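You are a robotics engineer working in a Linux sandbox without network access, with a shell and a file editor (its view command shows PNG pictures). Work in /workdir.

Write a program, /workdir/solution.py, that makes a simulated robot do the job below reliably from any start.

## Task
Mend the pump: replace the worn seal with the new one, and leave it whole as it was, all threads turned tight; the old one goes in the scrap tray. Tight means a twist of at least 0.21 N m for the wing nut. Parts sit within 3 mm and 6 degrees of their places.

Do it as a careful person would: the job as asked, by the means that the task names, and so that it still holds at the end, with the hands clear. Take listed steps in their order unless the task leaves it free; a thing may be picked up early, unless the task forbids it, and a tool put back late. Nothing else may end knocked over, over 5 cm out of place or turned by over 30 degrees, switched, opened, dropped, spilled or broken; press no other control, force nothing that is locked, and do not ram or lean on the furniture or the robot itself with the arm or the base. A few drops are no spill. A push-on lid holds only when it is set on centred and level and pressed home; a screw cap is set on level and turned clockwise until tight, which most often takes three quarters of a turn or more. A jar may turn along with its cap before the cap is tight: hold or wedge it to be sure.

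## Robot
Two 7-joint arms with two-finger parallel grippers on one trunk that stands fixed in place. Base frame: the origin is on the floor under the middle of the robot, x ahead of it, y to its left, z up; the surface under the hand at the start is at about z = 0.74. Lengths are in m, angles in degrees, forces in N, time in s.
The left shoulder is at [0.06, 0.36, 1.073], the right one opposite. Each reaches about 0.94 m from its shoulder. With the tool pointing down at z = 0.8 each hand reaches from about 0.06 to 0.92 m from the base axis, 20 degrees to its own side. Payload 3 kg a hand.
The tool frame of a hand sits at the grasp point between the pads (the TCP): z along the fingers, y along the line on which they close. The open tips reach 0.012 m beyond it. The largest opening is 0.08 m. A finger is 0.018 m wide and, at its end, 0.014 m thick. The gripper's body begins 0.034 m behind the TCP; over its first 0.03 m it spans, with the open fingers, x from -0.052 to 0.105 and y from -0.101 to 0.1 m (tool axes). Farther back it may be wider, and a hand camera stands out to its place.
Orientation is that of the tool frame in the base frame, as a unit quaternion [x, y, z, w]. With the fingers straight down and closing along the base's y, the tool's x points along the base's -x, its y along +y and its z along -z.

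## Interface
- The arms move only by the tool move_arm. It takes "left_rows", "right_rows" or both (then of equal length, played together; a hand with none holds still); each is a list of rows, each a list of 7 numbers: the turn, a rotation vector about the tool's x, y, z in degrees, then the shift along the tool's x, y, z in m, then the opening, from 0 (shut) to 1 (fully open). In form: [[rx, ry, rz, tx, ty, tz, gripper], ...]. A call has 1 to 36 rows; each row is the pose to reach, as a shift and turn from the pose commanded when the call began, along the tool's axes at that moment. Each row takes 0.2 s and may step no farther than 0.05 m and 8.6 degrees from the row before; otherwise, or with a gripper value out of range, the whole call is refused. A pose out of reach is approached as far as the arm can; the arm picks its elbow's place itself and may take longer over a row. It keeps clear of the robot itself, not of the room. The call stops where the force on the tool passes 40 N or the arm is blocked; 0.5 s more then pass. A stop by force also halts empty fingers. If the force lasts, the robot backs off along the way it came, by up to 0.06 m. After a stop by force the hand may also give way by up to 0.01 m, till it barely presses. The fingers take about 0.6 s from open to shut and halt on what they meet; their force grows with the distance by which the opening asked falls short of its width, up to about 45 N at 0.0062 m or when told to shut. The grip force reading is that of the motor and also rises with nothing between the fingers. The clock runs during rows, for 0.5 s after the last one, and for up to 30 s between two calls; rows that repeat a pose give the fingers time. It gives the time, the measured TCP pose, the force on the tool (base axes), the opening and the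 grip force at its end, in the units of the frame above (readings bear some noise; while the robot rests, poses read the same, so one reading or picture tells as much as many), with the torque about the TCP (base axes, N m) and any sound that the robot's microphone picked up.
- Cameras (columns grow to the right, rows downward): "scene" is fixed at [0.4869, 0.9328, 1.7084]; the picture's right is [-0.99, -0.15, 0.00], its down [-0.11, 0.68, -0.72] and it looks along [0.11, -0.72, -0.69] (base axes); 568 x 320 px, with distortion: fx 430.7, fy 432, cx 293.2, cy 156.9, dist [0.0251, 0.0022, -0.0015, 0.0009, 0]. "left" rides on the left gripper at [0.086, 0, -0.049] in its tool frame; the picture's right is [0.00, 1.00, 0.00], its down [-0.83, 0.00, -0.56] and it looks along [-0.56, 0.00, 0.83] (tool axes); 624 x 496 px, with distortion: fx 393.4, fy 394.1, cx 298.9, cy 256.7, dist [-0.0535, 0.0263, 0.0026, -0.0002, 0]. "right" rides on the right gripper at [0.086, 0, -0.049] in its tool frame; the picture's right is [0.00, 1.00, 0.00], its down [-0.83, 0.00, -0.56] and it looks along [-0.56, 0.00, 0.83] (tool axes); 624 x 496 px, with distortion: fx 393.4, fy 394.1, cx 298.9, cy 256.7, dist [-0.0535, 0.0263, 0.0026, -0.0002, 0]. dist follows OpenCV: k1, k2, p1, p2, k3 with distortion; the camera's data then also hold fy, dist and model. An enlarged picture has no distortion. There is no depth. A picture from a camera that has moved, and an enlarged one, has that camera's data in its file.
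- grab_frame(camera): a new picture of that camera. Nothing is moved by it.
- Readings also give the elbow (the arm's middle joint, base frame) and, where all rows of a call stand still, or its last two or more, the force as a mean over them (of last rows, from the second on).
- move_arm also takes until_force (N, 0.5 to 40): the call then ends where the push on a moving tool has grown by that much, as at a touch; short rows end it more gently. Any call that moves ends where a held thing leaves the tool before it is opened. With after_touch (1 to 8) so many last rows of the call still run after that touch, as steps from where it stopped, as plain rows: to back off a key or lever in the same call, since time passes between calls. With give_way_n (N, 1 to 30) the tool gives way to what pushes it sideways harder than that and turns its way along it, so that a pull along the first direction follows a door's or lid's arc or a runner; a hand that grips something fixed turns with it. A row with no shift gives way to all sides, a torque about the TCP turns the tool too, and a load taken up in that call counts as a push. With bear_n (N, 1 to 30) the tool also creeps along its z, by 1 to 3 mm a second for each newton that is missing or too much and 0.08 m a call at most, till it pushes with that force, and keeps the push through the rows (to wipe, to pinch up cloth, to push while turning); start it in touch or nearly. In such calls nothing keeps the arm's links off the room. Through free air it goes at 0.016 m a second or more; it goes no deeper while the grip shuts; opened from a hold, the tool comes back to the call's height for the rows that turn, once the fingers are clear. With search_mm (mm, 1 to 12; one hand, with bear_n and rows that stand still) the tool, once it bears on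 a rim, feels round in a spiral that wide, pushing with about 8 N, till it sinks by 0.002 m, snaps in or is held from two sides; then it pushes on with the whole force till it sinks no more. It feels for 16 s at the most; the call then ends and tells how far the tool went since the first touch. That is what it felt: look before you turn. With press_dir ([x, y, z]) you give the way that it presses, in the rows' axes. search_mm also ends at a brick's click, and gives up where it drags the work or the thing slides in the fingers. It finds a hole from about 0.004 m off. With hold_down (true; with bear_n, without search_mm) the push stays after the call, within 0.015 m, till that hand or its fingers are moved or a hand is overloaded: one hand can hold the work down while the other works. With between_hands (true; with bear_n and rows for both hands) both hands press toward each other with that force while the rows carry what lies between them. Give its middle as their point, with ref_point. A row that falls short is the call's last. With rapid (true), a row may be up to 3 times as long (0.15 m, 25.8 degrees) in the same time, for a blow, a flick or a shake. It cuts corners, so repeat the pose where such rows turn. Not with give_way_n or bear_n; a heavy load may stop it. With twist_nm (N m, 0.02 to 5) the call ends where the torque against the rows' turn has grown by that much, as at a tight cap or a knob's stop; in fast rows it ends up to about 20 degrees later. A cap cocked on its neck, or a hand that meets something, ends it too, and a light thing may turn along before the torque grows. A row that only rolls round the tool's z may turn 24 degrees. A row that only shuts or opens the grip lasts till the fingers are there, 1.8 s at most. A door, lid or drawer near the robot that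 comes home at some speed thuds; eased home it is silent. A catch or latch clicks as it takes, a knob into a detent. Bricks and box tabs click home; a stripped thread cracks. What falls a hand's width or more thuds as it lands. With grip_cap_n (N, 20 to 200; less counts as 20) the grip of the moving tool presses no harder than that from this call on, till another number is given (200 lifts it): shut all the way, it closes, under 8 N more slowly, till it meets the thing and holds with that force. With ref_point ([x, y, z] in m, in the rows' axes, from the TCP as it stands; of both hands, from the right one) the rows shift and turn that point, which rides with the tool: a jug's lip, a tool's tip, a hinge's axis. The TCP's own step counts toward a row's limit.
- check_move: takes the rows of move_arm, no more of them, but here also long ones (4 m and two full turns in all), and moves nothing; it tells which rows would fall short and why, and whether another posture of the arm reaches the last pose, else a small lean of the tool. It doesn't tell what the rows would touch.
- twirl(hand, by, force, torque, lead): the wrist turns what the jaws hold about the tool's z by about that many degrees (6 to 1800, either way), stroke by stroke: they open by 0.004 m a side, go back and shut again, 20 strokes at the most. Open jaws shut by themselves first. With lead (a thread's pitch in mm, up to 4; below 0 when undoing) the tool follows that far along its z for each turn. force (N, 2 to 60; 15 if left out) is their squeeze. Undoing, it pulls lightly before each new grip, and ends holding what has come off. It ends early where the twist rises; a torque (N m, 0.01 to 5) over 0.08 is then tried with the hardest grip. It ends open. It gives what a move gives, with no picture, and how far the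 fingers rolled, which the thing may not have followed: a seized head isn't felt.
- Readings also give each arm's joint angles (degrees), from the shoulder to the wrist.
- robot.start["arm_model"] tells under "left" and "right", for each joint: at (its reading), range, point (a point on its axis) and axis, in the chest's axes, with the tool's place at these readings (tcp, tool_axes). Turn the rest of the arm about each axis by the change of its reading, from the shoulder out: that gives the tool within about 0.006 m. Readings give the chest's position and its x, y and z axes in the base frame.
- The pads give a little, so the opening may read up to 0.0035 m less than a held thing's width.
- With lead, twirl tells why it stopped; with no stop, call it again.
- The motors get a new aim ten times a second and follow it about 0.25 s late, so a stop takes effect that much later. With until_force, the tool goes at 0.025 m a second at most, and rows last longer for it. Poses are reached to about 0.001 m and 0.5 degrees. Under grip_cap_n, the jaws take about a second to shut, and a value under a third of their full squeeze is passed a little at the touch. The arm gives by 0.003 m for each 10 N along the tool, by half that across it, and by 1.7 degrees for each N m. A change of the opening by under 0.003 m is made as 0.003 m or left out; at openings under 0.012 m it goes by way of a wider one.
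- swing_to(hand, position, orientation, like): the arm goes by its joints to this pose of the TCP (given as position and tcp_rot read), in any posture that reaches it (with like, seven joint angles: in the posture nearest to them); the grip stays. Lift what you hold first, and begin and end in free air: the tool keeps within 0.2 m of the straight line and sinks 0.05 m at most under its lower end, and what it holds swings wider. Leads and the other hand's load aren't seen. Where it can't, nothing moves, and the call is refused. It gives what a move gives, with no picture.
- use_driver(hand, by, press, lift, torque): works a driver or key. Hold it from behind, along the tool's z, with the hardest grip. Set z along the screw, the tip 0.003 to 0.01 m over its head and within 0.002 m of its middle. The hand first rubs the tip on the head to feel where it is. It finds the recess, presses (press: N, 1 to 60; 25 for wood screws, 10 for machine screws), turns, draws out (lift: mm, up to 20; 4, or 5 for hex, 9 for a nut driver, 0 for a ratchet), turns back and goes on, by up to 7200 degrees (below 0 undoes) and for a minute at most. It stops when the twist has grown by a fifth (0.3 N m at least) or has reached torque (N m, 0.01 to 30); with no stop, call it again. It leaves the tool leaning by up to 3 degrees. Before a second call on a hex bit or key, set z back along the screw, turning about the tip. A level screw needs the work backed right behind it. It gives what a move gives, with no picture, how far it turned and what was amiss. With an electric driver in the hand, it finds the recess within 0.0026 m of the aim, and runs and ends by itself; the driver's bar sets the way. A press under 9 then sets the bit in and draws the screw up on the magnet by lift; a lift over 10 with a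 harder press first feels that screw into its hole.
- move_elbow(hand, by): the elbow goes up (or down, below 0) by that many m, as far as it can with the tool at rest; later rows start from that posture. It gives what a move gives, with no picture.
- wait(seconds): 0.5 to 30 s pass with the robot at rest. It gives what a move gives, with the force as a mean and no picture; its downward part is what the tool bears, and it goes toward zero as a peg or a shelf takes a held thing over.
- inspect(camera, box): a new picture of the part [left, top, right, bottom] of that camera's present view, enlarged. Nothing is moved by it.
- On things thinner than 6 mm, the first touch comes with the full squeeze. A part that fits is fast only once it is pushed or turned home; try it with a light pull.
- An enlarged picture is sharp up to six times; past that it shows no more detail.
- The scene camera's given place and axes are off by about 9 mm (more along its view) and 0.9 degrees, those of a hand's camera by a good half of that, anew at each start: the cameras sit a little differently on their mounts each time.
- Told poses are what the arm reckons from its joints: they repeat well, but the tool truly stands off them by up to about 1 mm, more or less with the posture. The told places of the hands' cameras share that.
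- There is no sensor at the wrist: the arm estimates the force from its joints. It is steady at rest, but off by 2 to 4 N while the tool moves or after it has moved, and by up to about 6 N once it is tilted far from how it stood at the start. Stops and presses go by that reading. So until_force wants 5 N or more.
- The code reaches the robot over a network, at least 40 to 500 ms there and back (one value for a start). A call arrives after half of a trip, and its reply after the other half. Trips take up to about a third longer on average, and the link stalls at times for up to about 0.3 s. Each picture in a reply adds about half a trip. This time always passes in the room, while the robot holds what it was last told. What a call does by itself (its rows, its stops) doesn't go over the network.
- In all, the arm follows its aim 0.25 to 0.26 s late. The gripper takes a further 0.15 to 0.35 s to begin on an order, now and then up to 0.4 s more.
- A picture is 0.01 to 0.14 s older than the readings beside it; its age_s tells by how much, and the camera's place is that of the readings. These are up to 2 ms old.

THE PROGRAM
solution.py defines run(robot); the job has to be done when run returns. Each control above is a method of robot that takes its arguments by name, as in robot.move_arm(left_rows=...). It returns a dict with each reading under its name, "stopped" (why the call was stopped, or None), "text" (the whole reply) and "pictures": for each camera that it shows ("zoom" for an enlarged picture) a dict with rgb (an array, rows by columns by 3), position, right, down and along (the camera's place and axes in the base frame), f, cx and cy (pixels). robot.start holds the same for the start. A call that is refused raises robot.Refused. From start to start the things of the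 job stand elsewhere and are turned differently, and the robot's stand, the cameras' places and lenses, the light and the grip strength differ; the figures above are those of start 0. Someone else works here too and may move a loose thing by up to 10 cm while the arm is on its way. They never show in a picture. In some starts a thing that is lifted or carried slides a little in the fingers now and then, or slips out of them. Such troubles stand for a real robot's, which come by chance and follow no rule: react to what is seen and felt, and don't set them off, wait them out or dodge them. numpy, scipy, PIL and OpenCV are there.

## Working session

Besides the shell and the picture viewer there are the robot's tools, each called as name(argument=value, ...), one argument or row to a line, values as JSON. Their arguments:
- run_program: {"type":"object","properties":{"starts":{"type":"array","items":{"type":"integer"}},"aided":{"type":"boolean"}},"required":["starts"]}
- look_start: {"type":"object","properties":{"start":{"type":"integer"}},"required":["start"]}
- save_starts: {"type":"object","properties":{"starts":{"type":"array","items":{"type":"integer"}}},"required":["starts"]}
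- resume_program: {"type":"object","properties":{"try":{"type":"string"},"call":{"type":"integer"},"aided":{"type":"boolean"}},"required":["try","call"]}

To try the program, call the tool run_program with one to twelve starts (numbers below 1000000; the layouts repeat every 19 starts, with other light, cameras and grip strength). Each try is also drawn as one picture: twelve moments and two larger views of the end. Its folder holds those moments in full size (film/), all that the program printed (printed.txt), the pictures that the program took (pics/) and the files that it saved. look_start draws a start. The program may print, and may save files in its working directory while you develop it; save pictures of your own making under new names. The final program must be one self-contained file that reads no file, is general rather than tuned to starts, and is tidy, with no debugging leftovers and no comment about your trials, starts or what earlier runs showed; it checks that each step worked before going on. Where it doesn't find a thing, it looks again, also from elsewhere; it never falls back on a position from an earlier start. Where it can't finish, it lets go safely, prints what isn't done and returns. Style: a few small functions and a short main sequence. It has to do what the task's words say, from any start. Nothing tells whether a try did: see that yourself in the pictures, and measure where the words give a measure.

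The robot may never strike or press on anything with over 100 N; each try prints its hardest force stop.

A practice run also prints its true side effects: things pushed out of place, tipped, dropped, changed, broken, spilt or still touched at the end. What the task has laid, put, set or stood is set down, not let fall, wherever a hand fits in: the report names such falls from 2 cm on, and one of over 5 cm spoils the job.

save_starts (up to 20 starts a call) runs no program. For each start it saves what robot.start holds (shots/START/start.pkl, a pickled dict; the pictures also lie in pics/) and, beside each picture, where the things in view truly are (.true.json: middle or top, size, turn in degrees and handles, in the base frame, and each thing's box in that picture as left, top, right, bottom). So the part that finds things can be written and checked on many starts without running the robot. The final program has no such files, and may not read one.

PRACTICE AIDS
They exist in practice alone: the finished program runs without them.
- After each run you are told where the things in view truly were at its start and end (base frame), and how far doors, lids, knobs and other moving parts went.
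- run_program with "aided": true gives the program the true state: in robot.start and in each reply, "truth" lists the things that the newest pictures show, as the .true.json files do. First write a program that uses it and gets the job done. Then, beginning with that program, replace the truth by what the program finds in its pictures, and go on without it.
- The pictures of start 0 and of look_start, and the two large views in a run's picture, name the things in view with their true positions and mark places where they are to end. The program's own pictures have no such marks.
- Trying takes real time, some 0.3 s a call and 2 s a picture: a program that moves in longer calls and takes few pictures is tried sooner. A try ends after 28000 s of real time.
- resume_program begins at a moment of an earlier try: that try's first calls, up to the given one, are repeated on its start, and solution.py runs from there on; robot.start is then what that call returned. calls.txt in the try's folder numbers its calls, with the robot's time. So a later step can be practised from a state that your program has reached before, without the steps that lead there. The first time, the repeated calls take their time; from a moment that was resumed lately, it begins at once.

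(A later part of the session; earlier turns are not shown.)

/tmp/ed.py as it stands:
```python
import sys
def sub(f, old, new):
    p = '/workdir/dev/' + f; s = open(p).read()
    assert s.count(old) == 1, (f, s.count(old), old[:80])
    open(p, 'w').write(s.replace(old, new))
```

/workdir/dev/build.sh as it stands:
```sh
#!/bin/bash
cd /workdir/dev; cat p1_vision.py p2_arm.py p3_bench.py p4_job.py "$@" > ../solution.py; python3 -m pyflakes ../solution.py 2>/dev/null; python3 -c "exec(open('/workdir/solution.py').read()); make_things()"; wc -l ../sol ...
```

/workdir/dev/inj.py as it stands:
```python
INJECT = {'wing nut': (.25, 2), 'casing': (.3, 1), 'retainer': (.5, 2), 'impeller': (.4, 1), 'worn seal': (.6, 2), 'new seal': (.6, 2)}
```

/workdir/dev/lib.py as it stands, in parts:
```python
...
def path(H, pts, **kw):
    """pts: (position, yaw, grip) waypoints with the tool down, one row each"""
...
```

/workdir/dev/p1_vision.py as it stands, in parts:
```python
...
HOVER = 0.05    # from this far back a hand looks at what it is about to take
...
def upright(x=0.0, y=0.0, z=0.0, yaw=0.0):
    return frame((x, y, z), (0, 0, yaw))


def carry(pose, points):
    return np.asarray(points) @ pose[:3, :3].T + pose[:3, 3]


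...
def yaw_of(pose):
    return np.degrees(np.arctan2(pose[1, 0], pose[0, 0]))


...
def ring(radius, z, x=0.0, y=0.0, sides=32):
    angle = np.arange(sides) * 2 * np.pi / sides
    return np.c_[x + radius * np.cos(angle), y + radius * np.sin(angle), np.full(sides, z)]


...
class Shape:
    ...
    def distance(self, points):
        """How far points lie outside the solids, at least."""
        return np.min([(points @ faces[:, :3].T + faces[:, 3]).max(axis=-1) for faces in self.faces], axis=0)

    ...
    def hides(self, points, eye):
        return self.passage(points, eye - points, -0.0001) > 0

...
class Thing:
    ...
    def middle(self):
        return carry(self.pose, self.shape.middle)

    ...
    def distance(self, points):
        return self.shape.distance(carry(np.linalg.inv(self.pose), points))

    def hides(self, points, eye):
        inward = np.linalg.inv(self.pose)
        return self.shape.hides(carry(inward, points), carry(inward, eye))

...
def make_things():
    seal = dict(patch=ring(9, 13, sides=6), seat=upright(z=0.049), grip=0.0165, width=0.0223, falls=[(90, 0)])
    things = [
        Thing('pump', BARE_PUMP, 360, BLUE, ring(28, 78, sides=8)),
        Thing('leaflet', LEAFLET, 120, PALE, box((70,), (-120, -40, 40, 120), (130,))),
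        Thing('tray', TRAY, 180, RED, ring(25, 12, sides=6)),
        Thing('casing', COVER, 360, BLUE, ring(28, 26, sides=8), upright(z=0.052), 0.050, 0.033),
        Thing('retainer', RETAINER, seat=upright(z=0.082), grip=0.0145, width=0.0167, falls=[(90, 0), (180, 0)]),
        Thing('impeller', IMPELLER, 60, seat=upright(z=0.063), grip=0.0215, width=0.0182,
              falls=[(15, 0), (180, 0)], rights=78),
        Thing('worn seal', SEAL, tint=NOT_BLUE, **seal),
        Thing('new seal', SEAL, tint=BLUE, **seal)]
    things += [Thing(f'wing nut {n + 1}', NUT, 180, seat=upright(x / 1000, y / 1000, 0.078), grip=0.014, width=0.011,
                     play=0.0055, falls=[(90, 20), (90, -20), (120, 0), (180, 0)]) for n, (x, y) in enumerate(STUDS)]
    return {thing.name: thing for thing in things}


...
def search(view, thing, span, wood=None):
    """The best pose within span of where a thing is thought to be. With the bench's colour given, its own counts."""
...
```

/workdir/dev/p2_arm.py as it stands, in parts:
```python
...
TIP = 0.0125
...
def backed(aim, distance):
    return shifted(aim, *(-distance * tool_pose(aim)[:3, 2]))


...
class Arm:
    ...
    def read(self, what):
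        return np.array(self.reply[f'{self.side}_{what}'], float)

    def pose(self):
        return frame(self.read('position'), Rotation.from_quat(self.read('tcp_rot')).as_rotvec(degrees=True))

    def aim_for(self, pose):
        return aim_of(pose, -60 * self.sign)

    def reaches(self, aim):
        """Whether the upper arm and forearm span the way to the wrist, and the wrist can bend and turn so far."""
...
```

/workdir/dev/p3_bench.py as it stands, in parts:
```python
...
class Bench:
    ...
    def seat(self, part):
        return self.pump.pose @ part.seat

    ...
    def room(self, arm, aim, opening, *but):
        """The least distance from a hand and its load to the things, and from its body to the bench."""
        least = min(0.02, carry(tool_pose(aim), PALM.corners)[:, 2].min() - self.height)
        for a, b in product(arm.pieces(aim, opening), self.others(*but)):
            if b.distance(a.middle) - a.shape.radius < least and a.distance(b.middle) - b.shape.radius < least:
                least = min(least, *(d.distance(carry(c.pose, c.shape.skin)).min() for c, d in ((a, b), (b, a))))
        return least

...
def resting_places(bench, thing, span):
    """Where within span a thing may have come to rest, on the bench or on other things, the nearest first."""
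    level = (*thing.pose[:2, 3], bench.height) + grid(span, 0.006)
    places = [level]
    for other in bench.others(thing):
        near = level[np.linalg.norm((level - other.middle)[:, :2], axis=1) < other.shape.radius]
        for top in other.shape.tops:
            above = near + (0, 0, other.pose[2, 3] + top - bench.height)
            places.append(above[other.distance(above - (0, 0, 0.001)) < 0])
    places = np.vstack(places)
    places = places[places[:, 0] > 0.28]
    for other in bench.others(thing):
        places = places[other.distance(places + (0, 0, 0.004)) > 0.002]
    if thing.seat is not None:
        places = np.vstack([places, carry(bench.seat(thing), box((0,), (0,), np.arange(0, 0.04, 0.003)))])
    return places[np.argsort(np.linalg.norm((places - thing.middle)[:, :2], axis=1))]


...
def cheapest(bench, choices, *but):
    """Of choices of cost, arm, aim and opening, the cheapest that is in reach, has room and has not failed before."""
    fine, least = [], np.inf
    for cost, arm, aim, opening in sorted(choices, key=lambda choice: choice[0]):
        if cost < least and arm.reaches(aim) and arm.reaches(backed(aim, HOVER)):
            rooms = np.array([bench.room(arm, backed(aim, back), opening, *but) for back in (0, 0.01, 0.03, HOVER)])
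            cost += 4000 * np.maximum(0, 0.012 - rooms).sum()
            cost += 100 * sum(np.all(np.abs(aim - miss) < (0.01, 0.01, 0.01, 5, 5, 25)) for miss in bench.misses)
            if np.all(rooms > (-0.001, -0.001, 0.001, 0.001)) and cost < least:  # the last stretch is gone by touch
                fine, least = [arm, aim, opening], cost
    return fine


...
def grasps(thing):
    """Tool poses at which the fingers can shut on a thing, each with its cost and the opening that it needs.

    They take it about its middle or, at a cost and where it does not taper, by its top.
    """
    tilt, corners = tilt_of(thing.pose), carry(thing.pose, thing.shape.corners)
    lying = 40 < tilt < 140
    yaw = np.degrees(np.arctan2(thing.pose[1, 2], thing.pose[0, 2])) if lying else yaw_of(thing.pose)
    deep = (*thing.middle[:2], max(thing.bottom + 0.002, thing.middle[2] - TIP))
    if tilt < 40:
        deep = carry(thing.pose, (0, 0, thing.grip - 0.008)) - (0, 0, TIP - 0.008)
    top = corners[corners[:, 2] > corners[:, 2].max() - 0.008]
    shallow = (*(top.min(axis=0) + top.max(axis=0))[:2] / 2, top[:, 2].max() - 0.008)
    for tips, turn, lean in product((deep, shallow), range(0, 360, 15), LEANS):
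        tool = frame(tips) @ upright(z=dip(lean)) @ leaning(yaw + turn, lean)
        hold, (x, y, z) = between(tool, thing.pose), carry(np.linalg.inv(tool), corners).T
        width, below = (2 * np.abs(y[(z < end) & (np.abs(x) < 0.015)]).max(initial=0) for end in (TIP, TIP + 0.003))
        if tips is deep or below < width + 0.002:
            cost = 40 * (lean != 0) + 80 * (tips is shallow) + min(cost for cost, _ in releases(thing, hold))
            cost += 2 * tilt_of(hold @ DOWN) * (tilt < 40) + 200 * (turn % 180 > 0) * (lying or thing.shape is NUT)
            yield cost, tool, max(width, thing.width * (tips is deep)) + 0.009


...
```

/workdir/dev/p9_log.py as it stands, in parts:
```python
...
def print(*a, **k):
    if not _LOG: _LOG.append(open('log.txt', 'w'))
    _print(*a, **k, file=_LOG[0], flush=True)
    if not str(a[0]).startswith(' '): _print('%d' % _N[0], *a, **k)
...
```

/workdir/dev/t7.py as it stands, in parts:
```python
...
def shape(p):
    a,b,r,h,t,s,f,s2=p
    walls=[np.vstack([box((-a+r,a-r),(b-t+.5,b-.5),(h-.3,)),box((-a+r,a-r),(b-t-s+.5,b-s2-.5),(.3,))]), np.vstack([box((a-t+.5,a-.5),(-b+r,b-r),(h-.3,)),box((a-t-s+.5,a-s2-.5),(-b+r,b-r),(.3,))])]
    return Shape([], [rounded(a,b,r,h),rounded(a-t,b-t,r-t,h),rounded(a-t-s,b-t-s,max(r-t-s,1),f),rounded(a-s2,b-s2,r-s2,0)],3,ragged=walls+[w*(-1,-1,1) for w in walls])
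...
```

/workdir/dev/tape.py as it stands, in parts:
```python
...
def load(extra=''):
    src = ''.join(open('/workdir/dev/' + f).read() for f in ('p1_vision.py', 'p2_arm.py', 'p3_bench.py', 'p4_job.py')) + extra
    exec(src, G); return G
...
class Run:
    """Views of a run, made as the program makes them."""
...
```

```bash
cd /workdir/runs; grep -E "grasp|lower<take|grip<take|settle<take|passed its limit" 049_start441/log.txt | cut -c1-250 | sed -n 5,36p; echo; grep -B9 -A2 "missed the casing" 049_start443/log.txt | cut -c1-260
```

```text
  68 212s l lower<take n9 [0.6541 0.1135 0.8322] [ -0.1   0.1 -89.7] F [-0.8, -0.3, 0.3] Tz 0.44 gap 0.0171  
  69 214s l grip<take n2 [0.6541 0.1136 0.8322] [ -0.1   0.1 -89.7] F [-0.6, -0.2, 0.2] Tz 0.53 gap 0.0113  
    112 grasp wing nut 2 [0.6224 0.0705 0.7399] yaw -141.0 tilt 0 left [  0.6224   0.0705   0.764   15.7436 -19.4201  39.0312] opening 0.0204
  118 387s l settle<take n2 [0.6135 0.0637 0.7837] [ 15.8 -19.4  39.1] F [-1.4, 1.0, -0.7] Tz 0.16 gap 0.02  
  120 391s l lower<take n9 [0.6207 0.0696 0.7644] [ 15.8 -19.4  39.1] F [-1.3, 0.6, -0.1] Tz 0.34 gap 0.02  
  121 392s l grip<take n2 [0.6207 0.0696 0.7644] [ 15.8 -19.4  39.1] F [-1.2, 0.6, -0.1] Tz 0.33 gap 0.0014  
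    156 grasp wing nut 2 [0.6221 0.0706 0.7399] yaw -140.4 tilt 0 left [   0.6221    0.0706    0.7642   19.1211  -23.1167 -140.404 ] opening 0.0218
  160 505s l settle<take n2 [0.6126 0.0639 0.7835] [  19.2  -23.  -140.5] F [-0.8, 1.3, -0.3] Tz 0.13 gap 0.0223  
  162 508s l lower<take n9 [0.6205 0.0707 0.7643] [  19.2  -23.  -140.5] F [-1.9, 1.4, -1.0] Tz 0.08 gap 0.0223  
  163 510s l grip<take n2 [0.6205 0.0706 0.7644] [  19.2  -23.  -140.5] F [-1.9, 0.8, -0.5] Tz 0.16 gap 0.0  
    200 grasp wing nut 2 [0.622  0.0724 0.7399] yaw -138.8 tilt 0 left [   0.622     0.0724    0.7643   26.3277  -30.114  -138.8378] opening 0.0222
  204 618s l settle<take n2 [0.6099 0.0637 0.7815] [  26.3  -29.9 -138.5] F [-1.2, 2.0, -0.6] Tz -0.01 gap 0.0226  
  206 622s l lower<take n9 [0.6208 0.0723 0.7643] [  26.3  -29.9 -138.5] F [-2.4, 1.8, -1.4] Tz 0.13 gap 0.0226  
  207 623s l grip<take n2 [0.6208 0.0723 0.7644] [  26.3  -29.9 -138.5] F [-2.4, 1.8, -1.5] Tz 0.14 gap 0.0  
    241 grasp wing nut 2 [0.6219 0.0722 0.7399] yaw -139.0 tilt 0 left [   0.6219    0.0722    0.7638   32.8033  -37.7352 -138.9995] opening 0.0222
  245 706s l settle<take n2 [0.6082 0.062  0.7777] [  32.7  -38.2 -139.4] F [-1.2, 2.9, -1.6] Tz -0.01 gap 0.022  
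  247 709s l lower<take n9 [0.6206 0.0728 0.7636] [  32.6  -38.  -139.5] F [-2.1, 2.3, -0.9] Tz -0.08 gap 0.022  
  248 711s l grip<take n2 [0.6205 0.0727 0.7636] [  32.7  -37.9 -139.3] F [-1.4, 2.3, -1.8] Tz -0.19 gap 0.0  
    282 grasp wing nut 2 [0.622  0.0731 0.7399] yaw -137.3 tilt 0 left [  0.622    0.0731   0.764   16.9641 -18.3635  42.7316] opening 0.0204
  285 791s l settle<take n2 [0.615  0.0669 0.7839] [ 16.9 -18.4  42.8] F [-1.6, 1.5, -1.6] Tz 0.2 gap 0.02  
  287 794s l lower<take n9 [0.6212 0.073  0.7639] [ 16.9 -18.4  42.8] F [-0.7, 1.1, -0.2] Tz 0.2 gap 0.02  
  288 796s l grip<take n2 [0.6212 0.073  0.7653] [ 16.9 -18.5  42.8] F [-0.5, 1.0, 1.5] Tz 0.09 gap 0.0  
    321 grasp wing nut 2 [0.6214 0.0735 0.7399] yaw -135.9 tilt 0 left [   0.6214    0.0735    0.7642   20.8914  -21.5301 -135.8626] opening 0.0218
  325 877s l settle<take n2 [0.6123 0.0663 0.7834] [  20.8  -21.6 -136.4] F [-0.8, 2.0, -0.7] Tz 0.04 gap 0.0217  
  327 881s l lower<take n9 [0.6206 0.0737 0.7643] [  20.8  -21.6 -136.4] F [-1.0, 1.5, 0.5] Tz 0.1 gap 0.0217  
  328 882s l grip<take n2 [0.6203 0.0737 0.7646] [  20.8  -21.6 -136.4] F [-2.2, 2.1, 0.3] Tz 0.02 gap 0.0  stopped in row 1 (left hand): the force on the tool passed its limit at 40 N (the readings are from after the 
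    363 grasp wing nut 2 [0.6211 0.0733 0.7399] yaw -139.0 tilt 0 left [   0.6211    0.0733    0.7643   26.2433  -30.1876 -138.9983] opening 0.0222
  367 972s l settle<take n2 [0.61   0.0648 0.7818] [  26.5  -30.  -138.3] F [-2.1, 2.1, -0.9] Tz -0.17 gap 0.022  
  369 975s l lower<take n9 [0.6205 0.0739 0.7642] [  26.5  -30.  -138.5] F [-2.8, 1.5, -0.1] Tz 0.19 gap 0.022  
  370 977s l grip<take n2 [0.6204 0.0737 0.7643] [  26.5  -30.  -138.5] F [-2.8, 1.6, 0.1] Tz 0.18 gap 0.0  
    404 grasp wing nut 2 [0.6213 0.0734 0.7399] yaw -139.2 tilt 0 left [   0.6213    0.0734    0.7637    3.7576  -19.6438 -169.1709] opening 0.0259
  408 1063s l settle<take n2 [0.6124 0.0724 0.7836] [   4.   -19.8 -169. ] F [-1.7, 0.0, -0.4] Tz 0.4 gap 0.0264  

    115 spot wing nut 3 span 0.008 agree 0.63 [0.5846 0.2605 0.7394] yaw -20.3 tilt 0 moved [-0.3  0.2  0. ] TRUE [0.586, 0.261, 0.748] yaw -20.0 tilt 0
  116 431s l travel<take n9 [0.6245 0.0599 0.8912] [  0.1  -0.  -20. ] F [0.6, -0.7, 0.1] Tz -0.25 gap 0.0437  
    117 spot casing span 0.008 agree 0.57 [0.6239 0.0599 0.7914] yaw 0.1 tilt 0 moved [-0.7 -0.5  0. ] TRUE [0.626, 0.06, 0.823] yaw -90.0 tilt 0
  118 434s l settle<take n2 [0.6238 0.0603 0.8628] [  0.   0. -20.] F [1.1, -0.1, 0.3] Tz -0.03 gap 0.0437  
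  119 swing err [-0.3  0.1 -0.5] 
  120 438s l lower<take n9 [0.6235 0.0603 0.8418] [  0.   0. -20.] F [1.7, -0.8, 1.4] Tz -0.1 gap 0.0437  
  121 440s l grip<take n2 [0.6234 0.0602 0.8418] [  0.    0.  -19.9] F [1.5, -0.6, 1.3] Tz -0.05 gap 0.035  
  122 441s l grip<let_go n2 [0.6234 0.0602 0.8418] [  0.    0.  -19.9] F [1.9, -0.5, 1.2] Tz -0.08 gap 0.0462  
  123 443s l let_go<take n3 [0.6236 0.0603 0.8917] [  0.    0.  -19.9] F [1.3, 0.3, -0.2] Tz -0.08 gap 0.0462  
Trying again: the fingers missed the casing
  123 hunt casing from [0.6239 0.0599 0.7914] yaw 0.1 tilt 0
  124 445s l travel<lookout n7 [0.5497 0.0604 0.9895] [ 0.2 -0.1  0.1] F [0.6, 0.5, 0.3] Tz -0.09 gap 0.0801  
```

```bash
cd /workdir/runs; python3 - <<'E'
import re,glob,collections,numpy as np
G=collections.defaultdict(list)
for d in sorted(glob.glob('04[0-9]_*')):
    try: L=open(d+'/log.txt').read().split('\n')
    except: continue
    name=None
    for l in L:
        m=re.search(r'spot (.*?) span 0.008 .* tilt (\d+) moved',l)
        if m: name=m[1].rstrip(' 123'); tilt=int(m[2])
        m=re.search(r'grip<take n2 \[(.*?)\] \[(.*?)\].*gap (\S+)',l)
        if m and tilt<2 and abs(np.array(m[2].split(),float)[:2]).max()<2: G[name].append(float(m[3])*1000)
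for k,v in G.items():
    v=np.array(v); print(k,len(v),np.quantile(v,[0,.01,.05,.25,.5,.75,.95,.99,1]).round(1), np.sort(v)[:4],np.sort(v)[-6:])
E
```

```text
wing nut 388 [10.9 10.9 11.  11.1 11.2 11.2 11.2 11.3 27.2] [10.9 10.9 10.9 10.9] [11.3 11.3 11.3 12.6 12.6 27.2]
casing 134 [32.2 32.2 32.3 32.4 32.6 32.7 32.9 34.  35. ] [32.2 32.2 32.3 32.3] [32.9 33.4 33.8 34.  34.  35. ]
retainer 140 [16.3 16.4 16.4 16.5 16.6 16.7 16.8 17.1 17.3] [16.3 16.4 16.4 16.4] [17.  17.  17.  17.  17.1 17.3]
impeller 137 [17.6 17.8 17.8 18.  18.1 18.2 18.3 18.4 18.5] [17.6 17.8 17.8 17.8] [18.3 18.4 18.4 18.4 18.4 18.5]
worn seal 108 [21.5 21.6 21.7 21.9 22.1 22.6 23.2 23.5 23.5] [21.5 21.6 21.6 21.6] [23.2 23.2 23.3 23.3 23.5 23.5]
new seal 92 [ 0.  19.7 21.7 21.8 22.9 23.1 23.4 23.5 23.5] [ 0.  21.6 21.6 21.6] [23.4 23.5 23.5 23.5 23.5 23.5]
```

```bash
cd /workdir/dev; cat > /tmp/t441.py <<'E'
import sys; sys.path.insert(0,'/workdir/dev')
from tape import *; globals().update(load())
import collections
R=Run('049_start441'); b=R.bench
def best(name):
    c=[(float(m[1]),np.array(m[2].split(),float),float(m[3])) for m in re.finditer(r'spot %s span \S+ agree (\S+) \[(.*?)\] yaw (\S+)'%name,R.log)]
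    a,p,y=max(c,key=lambda x:x[0]); return upright(*p,y)
for n in ('leaflet','tray'): b.things[n].pose=best(n); print(n,b.things[n].pose[:3,3],yaw_of(b.things[n].pose))
for n in ('casing','wing nut 3'): b.things[n].pose=b.seat(b.things[n])
th=b.things['wing nut 2']; th.pose=upright(.6224,.0705,b.height,-141)
others,top=b.others(th),th.middle+ring(0.006,th.shape.middle[2],sides=4)
rows=[]
for arm,(cost,tool,opening) in product((b.left,b.right),grasps(th)):
    aim,eye=arm.aim_for(tool),carry(tool,arm.lens.eye()-(0,0,HOVER))
    if not(arm.reaches(aim) and arm.reaches(backed(aim,HOVER))): continue
    why=['hid:'+o.name for o in others if o.hides(top,eye).sum()>=2]
    rooms=np.array([b.room(arm,backed(aim,k),opening,th) for k in (0,.01,.03,HOVER)])
    if rooms.min()>-.004: rows.append((round(cost+4000*np.maximum(0,.012-rooms).sum()),round(cost),(rooms*1000).round(1),arm.side,round(aim[2],4),aim[3:].round(),why,round(opening,4)))
for r in sorted(rows,key=lambda r:r[0])[:45]: print(*r)
E
python3 /tmp/t441.py
```

```text
leaflet [0.8015 0.1822 0.7399] 0.4
tray [0.5493 0.1164 0.7399] 92.2
170 64 [-2.   1.7  9.7 20. ] left 0.7555 [ 8. -9. 39.] [] 0.0222
170 64 [-2.   1.7  9.7 20. ] right 0.7555 [ 8. -9. 39.] [] 0.0222
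209 90 [-1.6  0.7  7.2 20. ] left 0.7565 [ 16. -19.  39.] [] 0.0222
209 90 [-1.6  0.7  7.2 20. ] right 0.7565 [ 16. -19.  39.] [] 0.0222
226 100 [-2.3  0.7  6.2 20. ] left 0.7567 [  19.  -23. -141.] [] 0.0222
241 170 [ 2.6  3.7 12.7 20. ] left 0.764 [ 16. -19.  39.] [] 0.0204
241 170 [ 2.6  3.7 12.7 20. ] right 0.764 [ 16. -19.  39.] [] 0.0204
252 180 [ 2.6  3.5 11.8 20. ] left 0.7642 [  19.  -23. -141.] [] 0.0218
264 120 [-2.7 -1.1  3.8 14.8] left 0.7568 [  25.  -31. -141.] [] 0.0222
290 200 [ 1.8  2.8  9.1 20. ] left 0.7643 [  25.  -31. -141.] [] 0.0222
326 220 [ 0.8  2.2  6.5 15.8] left 0.7638 [  31.  -39. -141.] [] 0.0222
329 163 [-2.7 -2.5  1.1 10.5] left 0.7563 [  31.  -39. -141.] [] 0.0222
347 200 [-3.5 -1.7  4.4 19.1] left 0.7539 [  -0.    0. -156.] [] 0.0222
359 260 [-2.7  4.1  9.8 20. ] left 0.7553 [   4.   -9. -156.] [] 0.0222
372 200 [-3.5 -1.7  0.2 10. ] left 0.7539 [ 0. -0. 24.] [] 0.0222
372 200 [-3.5 -1.7  0.2 10. ] right 0.7539 [ 0. -0. 24.] [] 0.0222
378 264 [-2.  -0.2  9.6 20. ] left 0.7555 [10. -7. 54.] [] 0.0222
378 264 [-2.  -0.2  9.6 20. ] right 0.7555 [10. -7. 54.] [] 0.0222
380 264 [-2.6  1.8  7.9 19.6] left 0.7555 [  5. -11.  24.] [] 0.0222
380 264 [-2.6  1.8  7.9 19.6] right 0.7555 [  5. -11.  24.] [] 0.0222
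382 280 [-1.1 -0.4 12.5 19.4] left 0.7562 [ 18.   8. -66.] [] 0.0377
382 280 [-1.1 -0.4 12.5 19.4] right 0.7562 [ 18.   8. -66.] [] 0.0377
383 264 [-3.3 -0.5 10.  16. ] right 0.7555 [ 11.   5. 114.] [] 0.0377
386 280 [-2.5  4.1  8.  20. ] left 0.7562 [   8.  -18. -156.] [] 0.0222
391 280 [-1.8  2.6  7.5 19.7] left 0.7614 [  -0.    0. -156.] [] 0.0222
392 290 [-1.1 -0.4 12.5 20. ] right 0.7565 [ 23.  10. 114.] [] 0.0377
402 300 [-2.7  5.1  8.1 20. ] left 0.7567 [   5.  -30. -171.] [] 0.0259
402 300 [-2.7  5.1  8.1 20. ] right 0.7567 [  5. -30. 189.] [] 0.0259
403 300 [-1.2 -0.6 12.4 20. ] left 0.7567 [ 27.  12. -66.] [] 0.0377
403 290 [-2.6  3.2  7.2 20. ] left 0.7565 [ 10. -23.  24.] [] 0.0222
403 300 [-1.2 -0.6 12.4 20. ] right 0.7567 [ 27.  12. -66.] [] 0.0377
403 290 [-2.6  3.2  7.2 20. ] right 0.7565 [ 10. -23.  24.] [] 0.0222
408 280 [-1.8  0.2  5.6 17.5] left 0.7614 [ 0. -0. 24.] [] 0.0222
408 280 [-1.8  0.2  5.6 17.5] right 0.7614 [ 0. -0. 24.] [] 0.0222
410 320 [-2.7  4.  15.7 18.3] right 0.7568 [ 31.  25. -51.] [] 0.038
416 290 [-2.1 -0.9  7.5 20. ] left 0.7565 [ 20. -15.  54.] [] 0.0222
416 290 [-2.1 -0.9  7.5 20. ] right 0.7565 [ 20. -15.  54.] [] 0.0222
418 320 [-1.3  0.7 12.5 20. ] left 0.7568 [ 37.  16. -66.] [] 0.0377
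418 300 [-2.7  2.9  6.2 20. ] left 0.7567 [  12.  -27. -156.] [] 0.0222
418 320 [-1.3  0.7 12.5 20. ] right 0.7568 [ 37.  16. -66.] [] 0.0377
423 380 [ 3.9  9.4 13.7 20. ] left 0.7642 [   5.  -30. -171.] [] 0.0244
423 380 [ 3.9  9.4 13.7 20. ] right 0.7642 [  5. -30. 189.] [] 0.0244
426 370 [ 4.   6.  12.7 20. ] left 0.764 [ 10. -23.  24.] [] 0.0204
426 370 [ 4.   6.  12.7 20. ] right 0.764 [ 10. -23.  24.] [] 0.0204
433 300 [-2.2 -1.6  6.5 20. ] left 0.7567 [  24.  -18. -126.] [] 0.0222
```

```bash
cd /workdir/dev; python3 t_hard.py 049_start441 > /tmp/hard_before.txt; python3 - <<'E'
exec(open('/tmp/ed.py').read())
sub('p1_vision.py', "upright(z=0.052), 0.050, 0.033),", "upright(z=0.052), 0.050, 0.0335),")
sub('p3_bench.py', '''        width, below = (2 * np.abs(y[(z < end) & (np.abs(x) < 0.015)]).max(initial=0) for end in (TIP, TIP + 0.003))
        if tips is deep or below < width + 0.002:
''', '''        pinched, width, below = (2 * np.abs(y[(z < TIP + more) & (np.abs(x) < 0.012 + more)]).max(initial=0)
                                 for more in (-0.003, 0, 0.003))
        if tips is deep or below < pinched + 0.002:
''')
sub('p3_bench.py', '''            yield cost, tool, max(width, thing.width * (tips is deep)) + 0.009
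''', '''            for risk, play in ((0, 0.009), (60, 0.004)):
                yield cost + risk, tool, max(width, thing.width * (tips is deep)) + play
''')
sub('p3_bench.py', "(0.01, 0.01, 0.01, 5, 5, 25)", "(0.01, 0.01, 0.005, 12, 12, 25)")
sub('p3_bench.py', "places.append(above[other.distance(above - (0, 0, 0.001)) < 0])", "places.append(above[other.distance(above - (0, 0, 0.001)) < thing.shape.radius - 0.011])")
E
python3 /tmp/t441.py | head -14; python3 t_hard.py 049_start441 > /tmp/hard_after.txt; cat /tmp/hard_before.txt /tmp/hard_after.txt; python3 -c "
from tape import *; globals().update(load())
for t in make_things().values(): print(t.name, round(t.shape.radius,4))"
```

```text
leaflet [0.8015 0.1822 0.7399] 0.4
tray [0.5493 0.1164 0.7399] 92.2
170 64 [-2.   1.7  9.7 20. ] left 0.7555 [ 8. -9. 39.] [] 0.0222
170 64 [-2.   1.7  9.7 20. ] right 0.7555 [ 8. -9. 39.] [] 0.0222
209 90 [-1.6  0.7  7.2 20. ] left 0.7565 [ 16. -19.  39.] [] 0.0222
209 90 [-1.6  0.7  7.2 20. ] right 0.7565 [ 16. -19.  39.] [] 0.0222
226 100 [-2.3  0.7  6.2 20. ] left 0.7567 [  19.  -23. -141.] [] 0.0222
228 124 [-1.3  1.7  9.7 20. ] left 0.7555 [ 8. -9. 39.] [] 0.0172
228 124 [-1.3  1.7  9.7 20. ] right 0.7555 [ 8. -9. 39.] [] 0.0172
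261 150 [-0.5  1.6  7.2 20. ] left 0.7565 [ 16. -19.  39.] [] 0.0172
261 150 [-0.5  1.6  7.2 20. ] right 0.7565 [ 16. -19.  39.] [] 0.0172
264 120 [-2.7 -1.1  3.8 14.8] left 0.7568 [  25.  -31. -141.] [] 0.0222
283 160 [-2.3  1.4  6.2 20. ] left 0.7567 [  19.  -23. -141.] [] 0.0172
314 180 [-1.1 -0.2  3.8 14.8] left 0.7568 [  25.  -31. -141.] [] 0.0172
[0.6756 0.1597 0.7399]
wing nut 1 1 0.9s l l l l l l r l l l l l l l l l l l l l l l l l l l l l l l l l l l l l l l l l
wing nut 1 0 0.5s l l l l l l X43@41/z14 X47@20/z14 l l l l l l l l l l l l l l l l l l l l l l l l l l l l l l l l
retainer 0 0.7s l l l X40@-153/z14 l X49@-104/z14 l r r l l l l l l l l l l l l l l l l l l l l l l l l l l l l l l l
worn seal 0 0.7s l X47@130/z14 l l l l l l l r l l l l l l l l l l l l l l l l l l l l l l l l l l l l l l
[0.6756 0.1597 0.7399]
wing nut 1 1 1.5s l l l X41@78/z14 X42@23/z14 l l l l l X63@-37/z5 X67@-48/z5 l l r l l l l l l l l l l l l l l l l l l l l l l l l l
wing nut 1 0 0.9s l l l l l l l l l X44@-95/z14 l l l l l l l l l l l l l l l l l l l l l l l l l l l l l l
retainer 0 1.0s l l l l X40@153/z14 X44@-16/z14 X49@-104/z14 l l l r l l l l l l l r l l l l l l l l l l l l l l l l l l l l l
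worn seal 0 1.0s l l X43@34/z14 l l l l l X66@0/z5 l X67@10/z5 l l l l l l l l l l l l l l l l l l l l l l l l l l l l l
pump 0.1109
leaflet 0.2664
tray 0.0658
casing 0.0672
retainer 0.0111
impeller 0.0303
worn seal 0.0139
new seal 0.0139
wing nut 1 0.0158
wing nut 2 0.0158
wing nut 3 0.0158
```

```bash
cd /workdir/dev; cat p[1-4]*.py | awk 'length>120'; ./build.sh p9_log.py inj.py
```

```text
1408 ../solution.py
```

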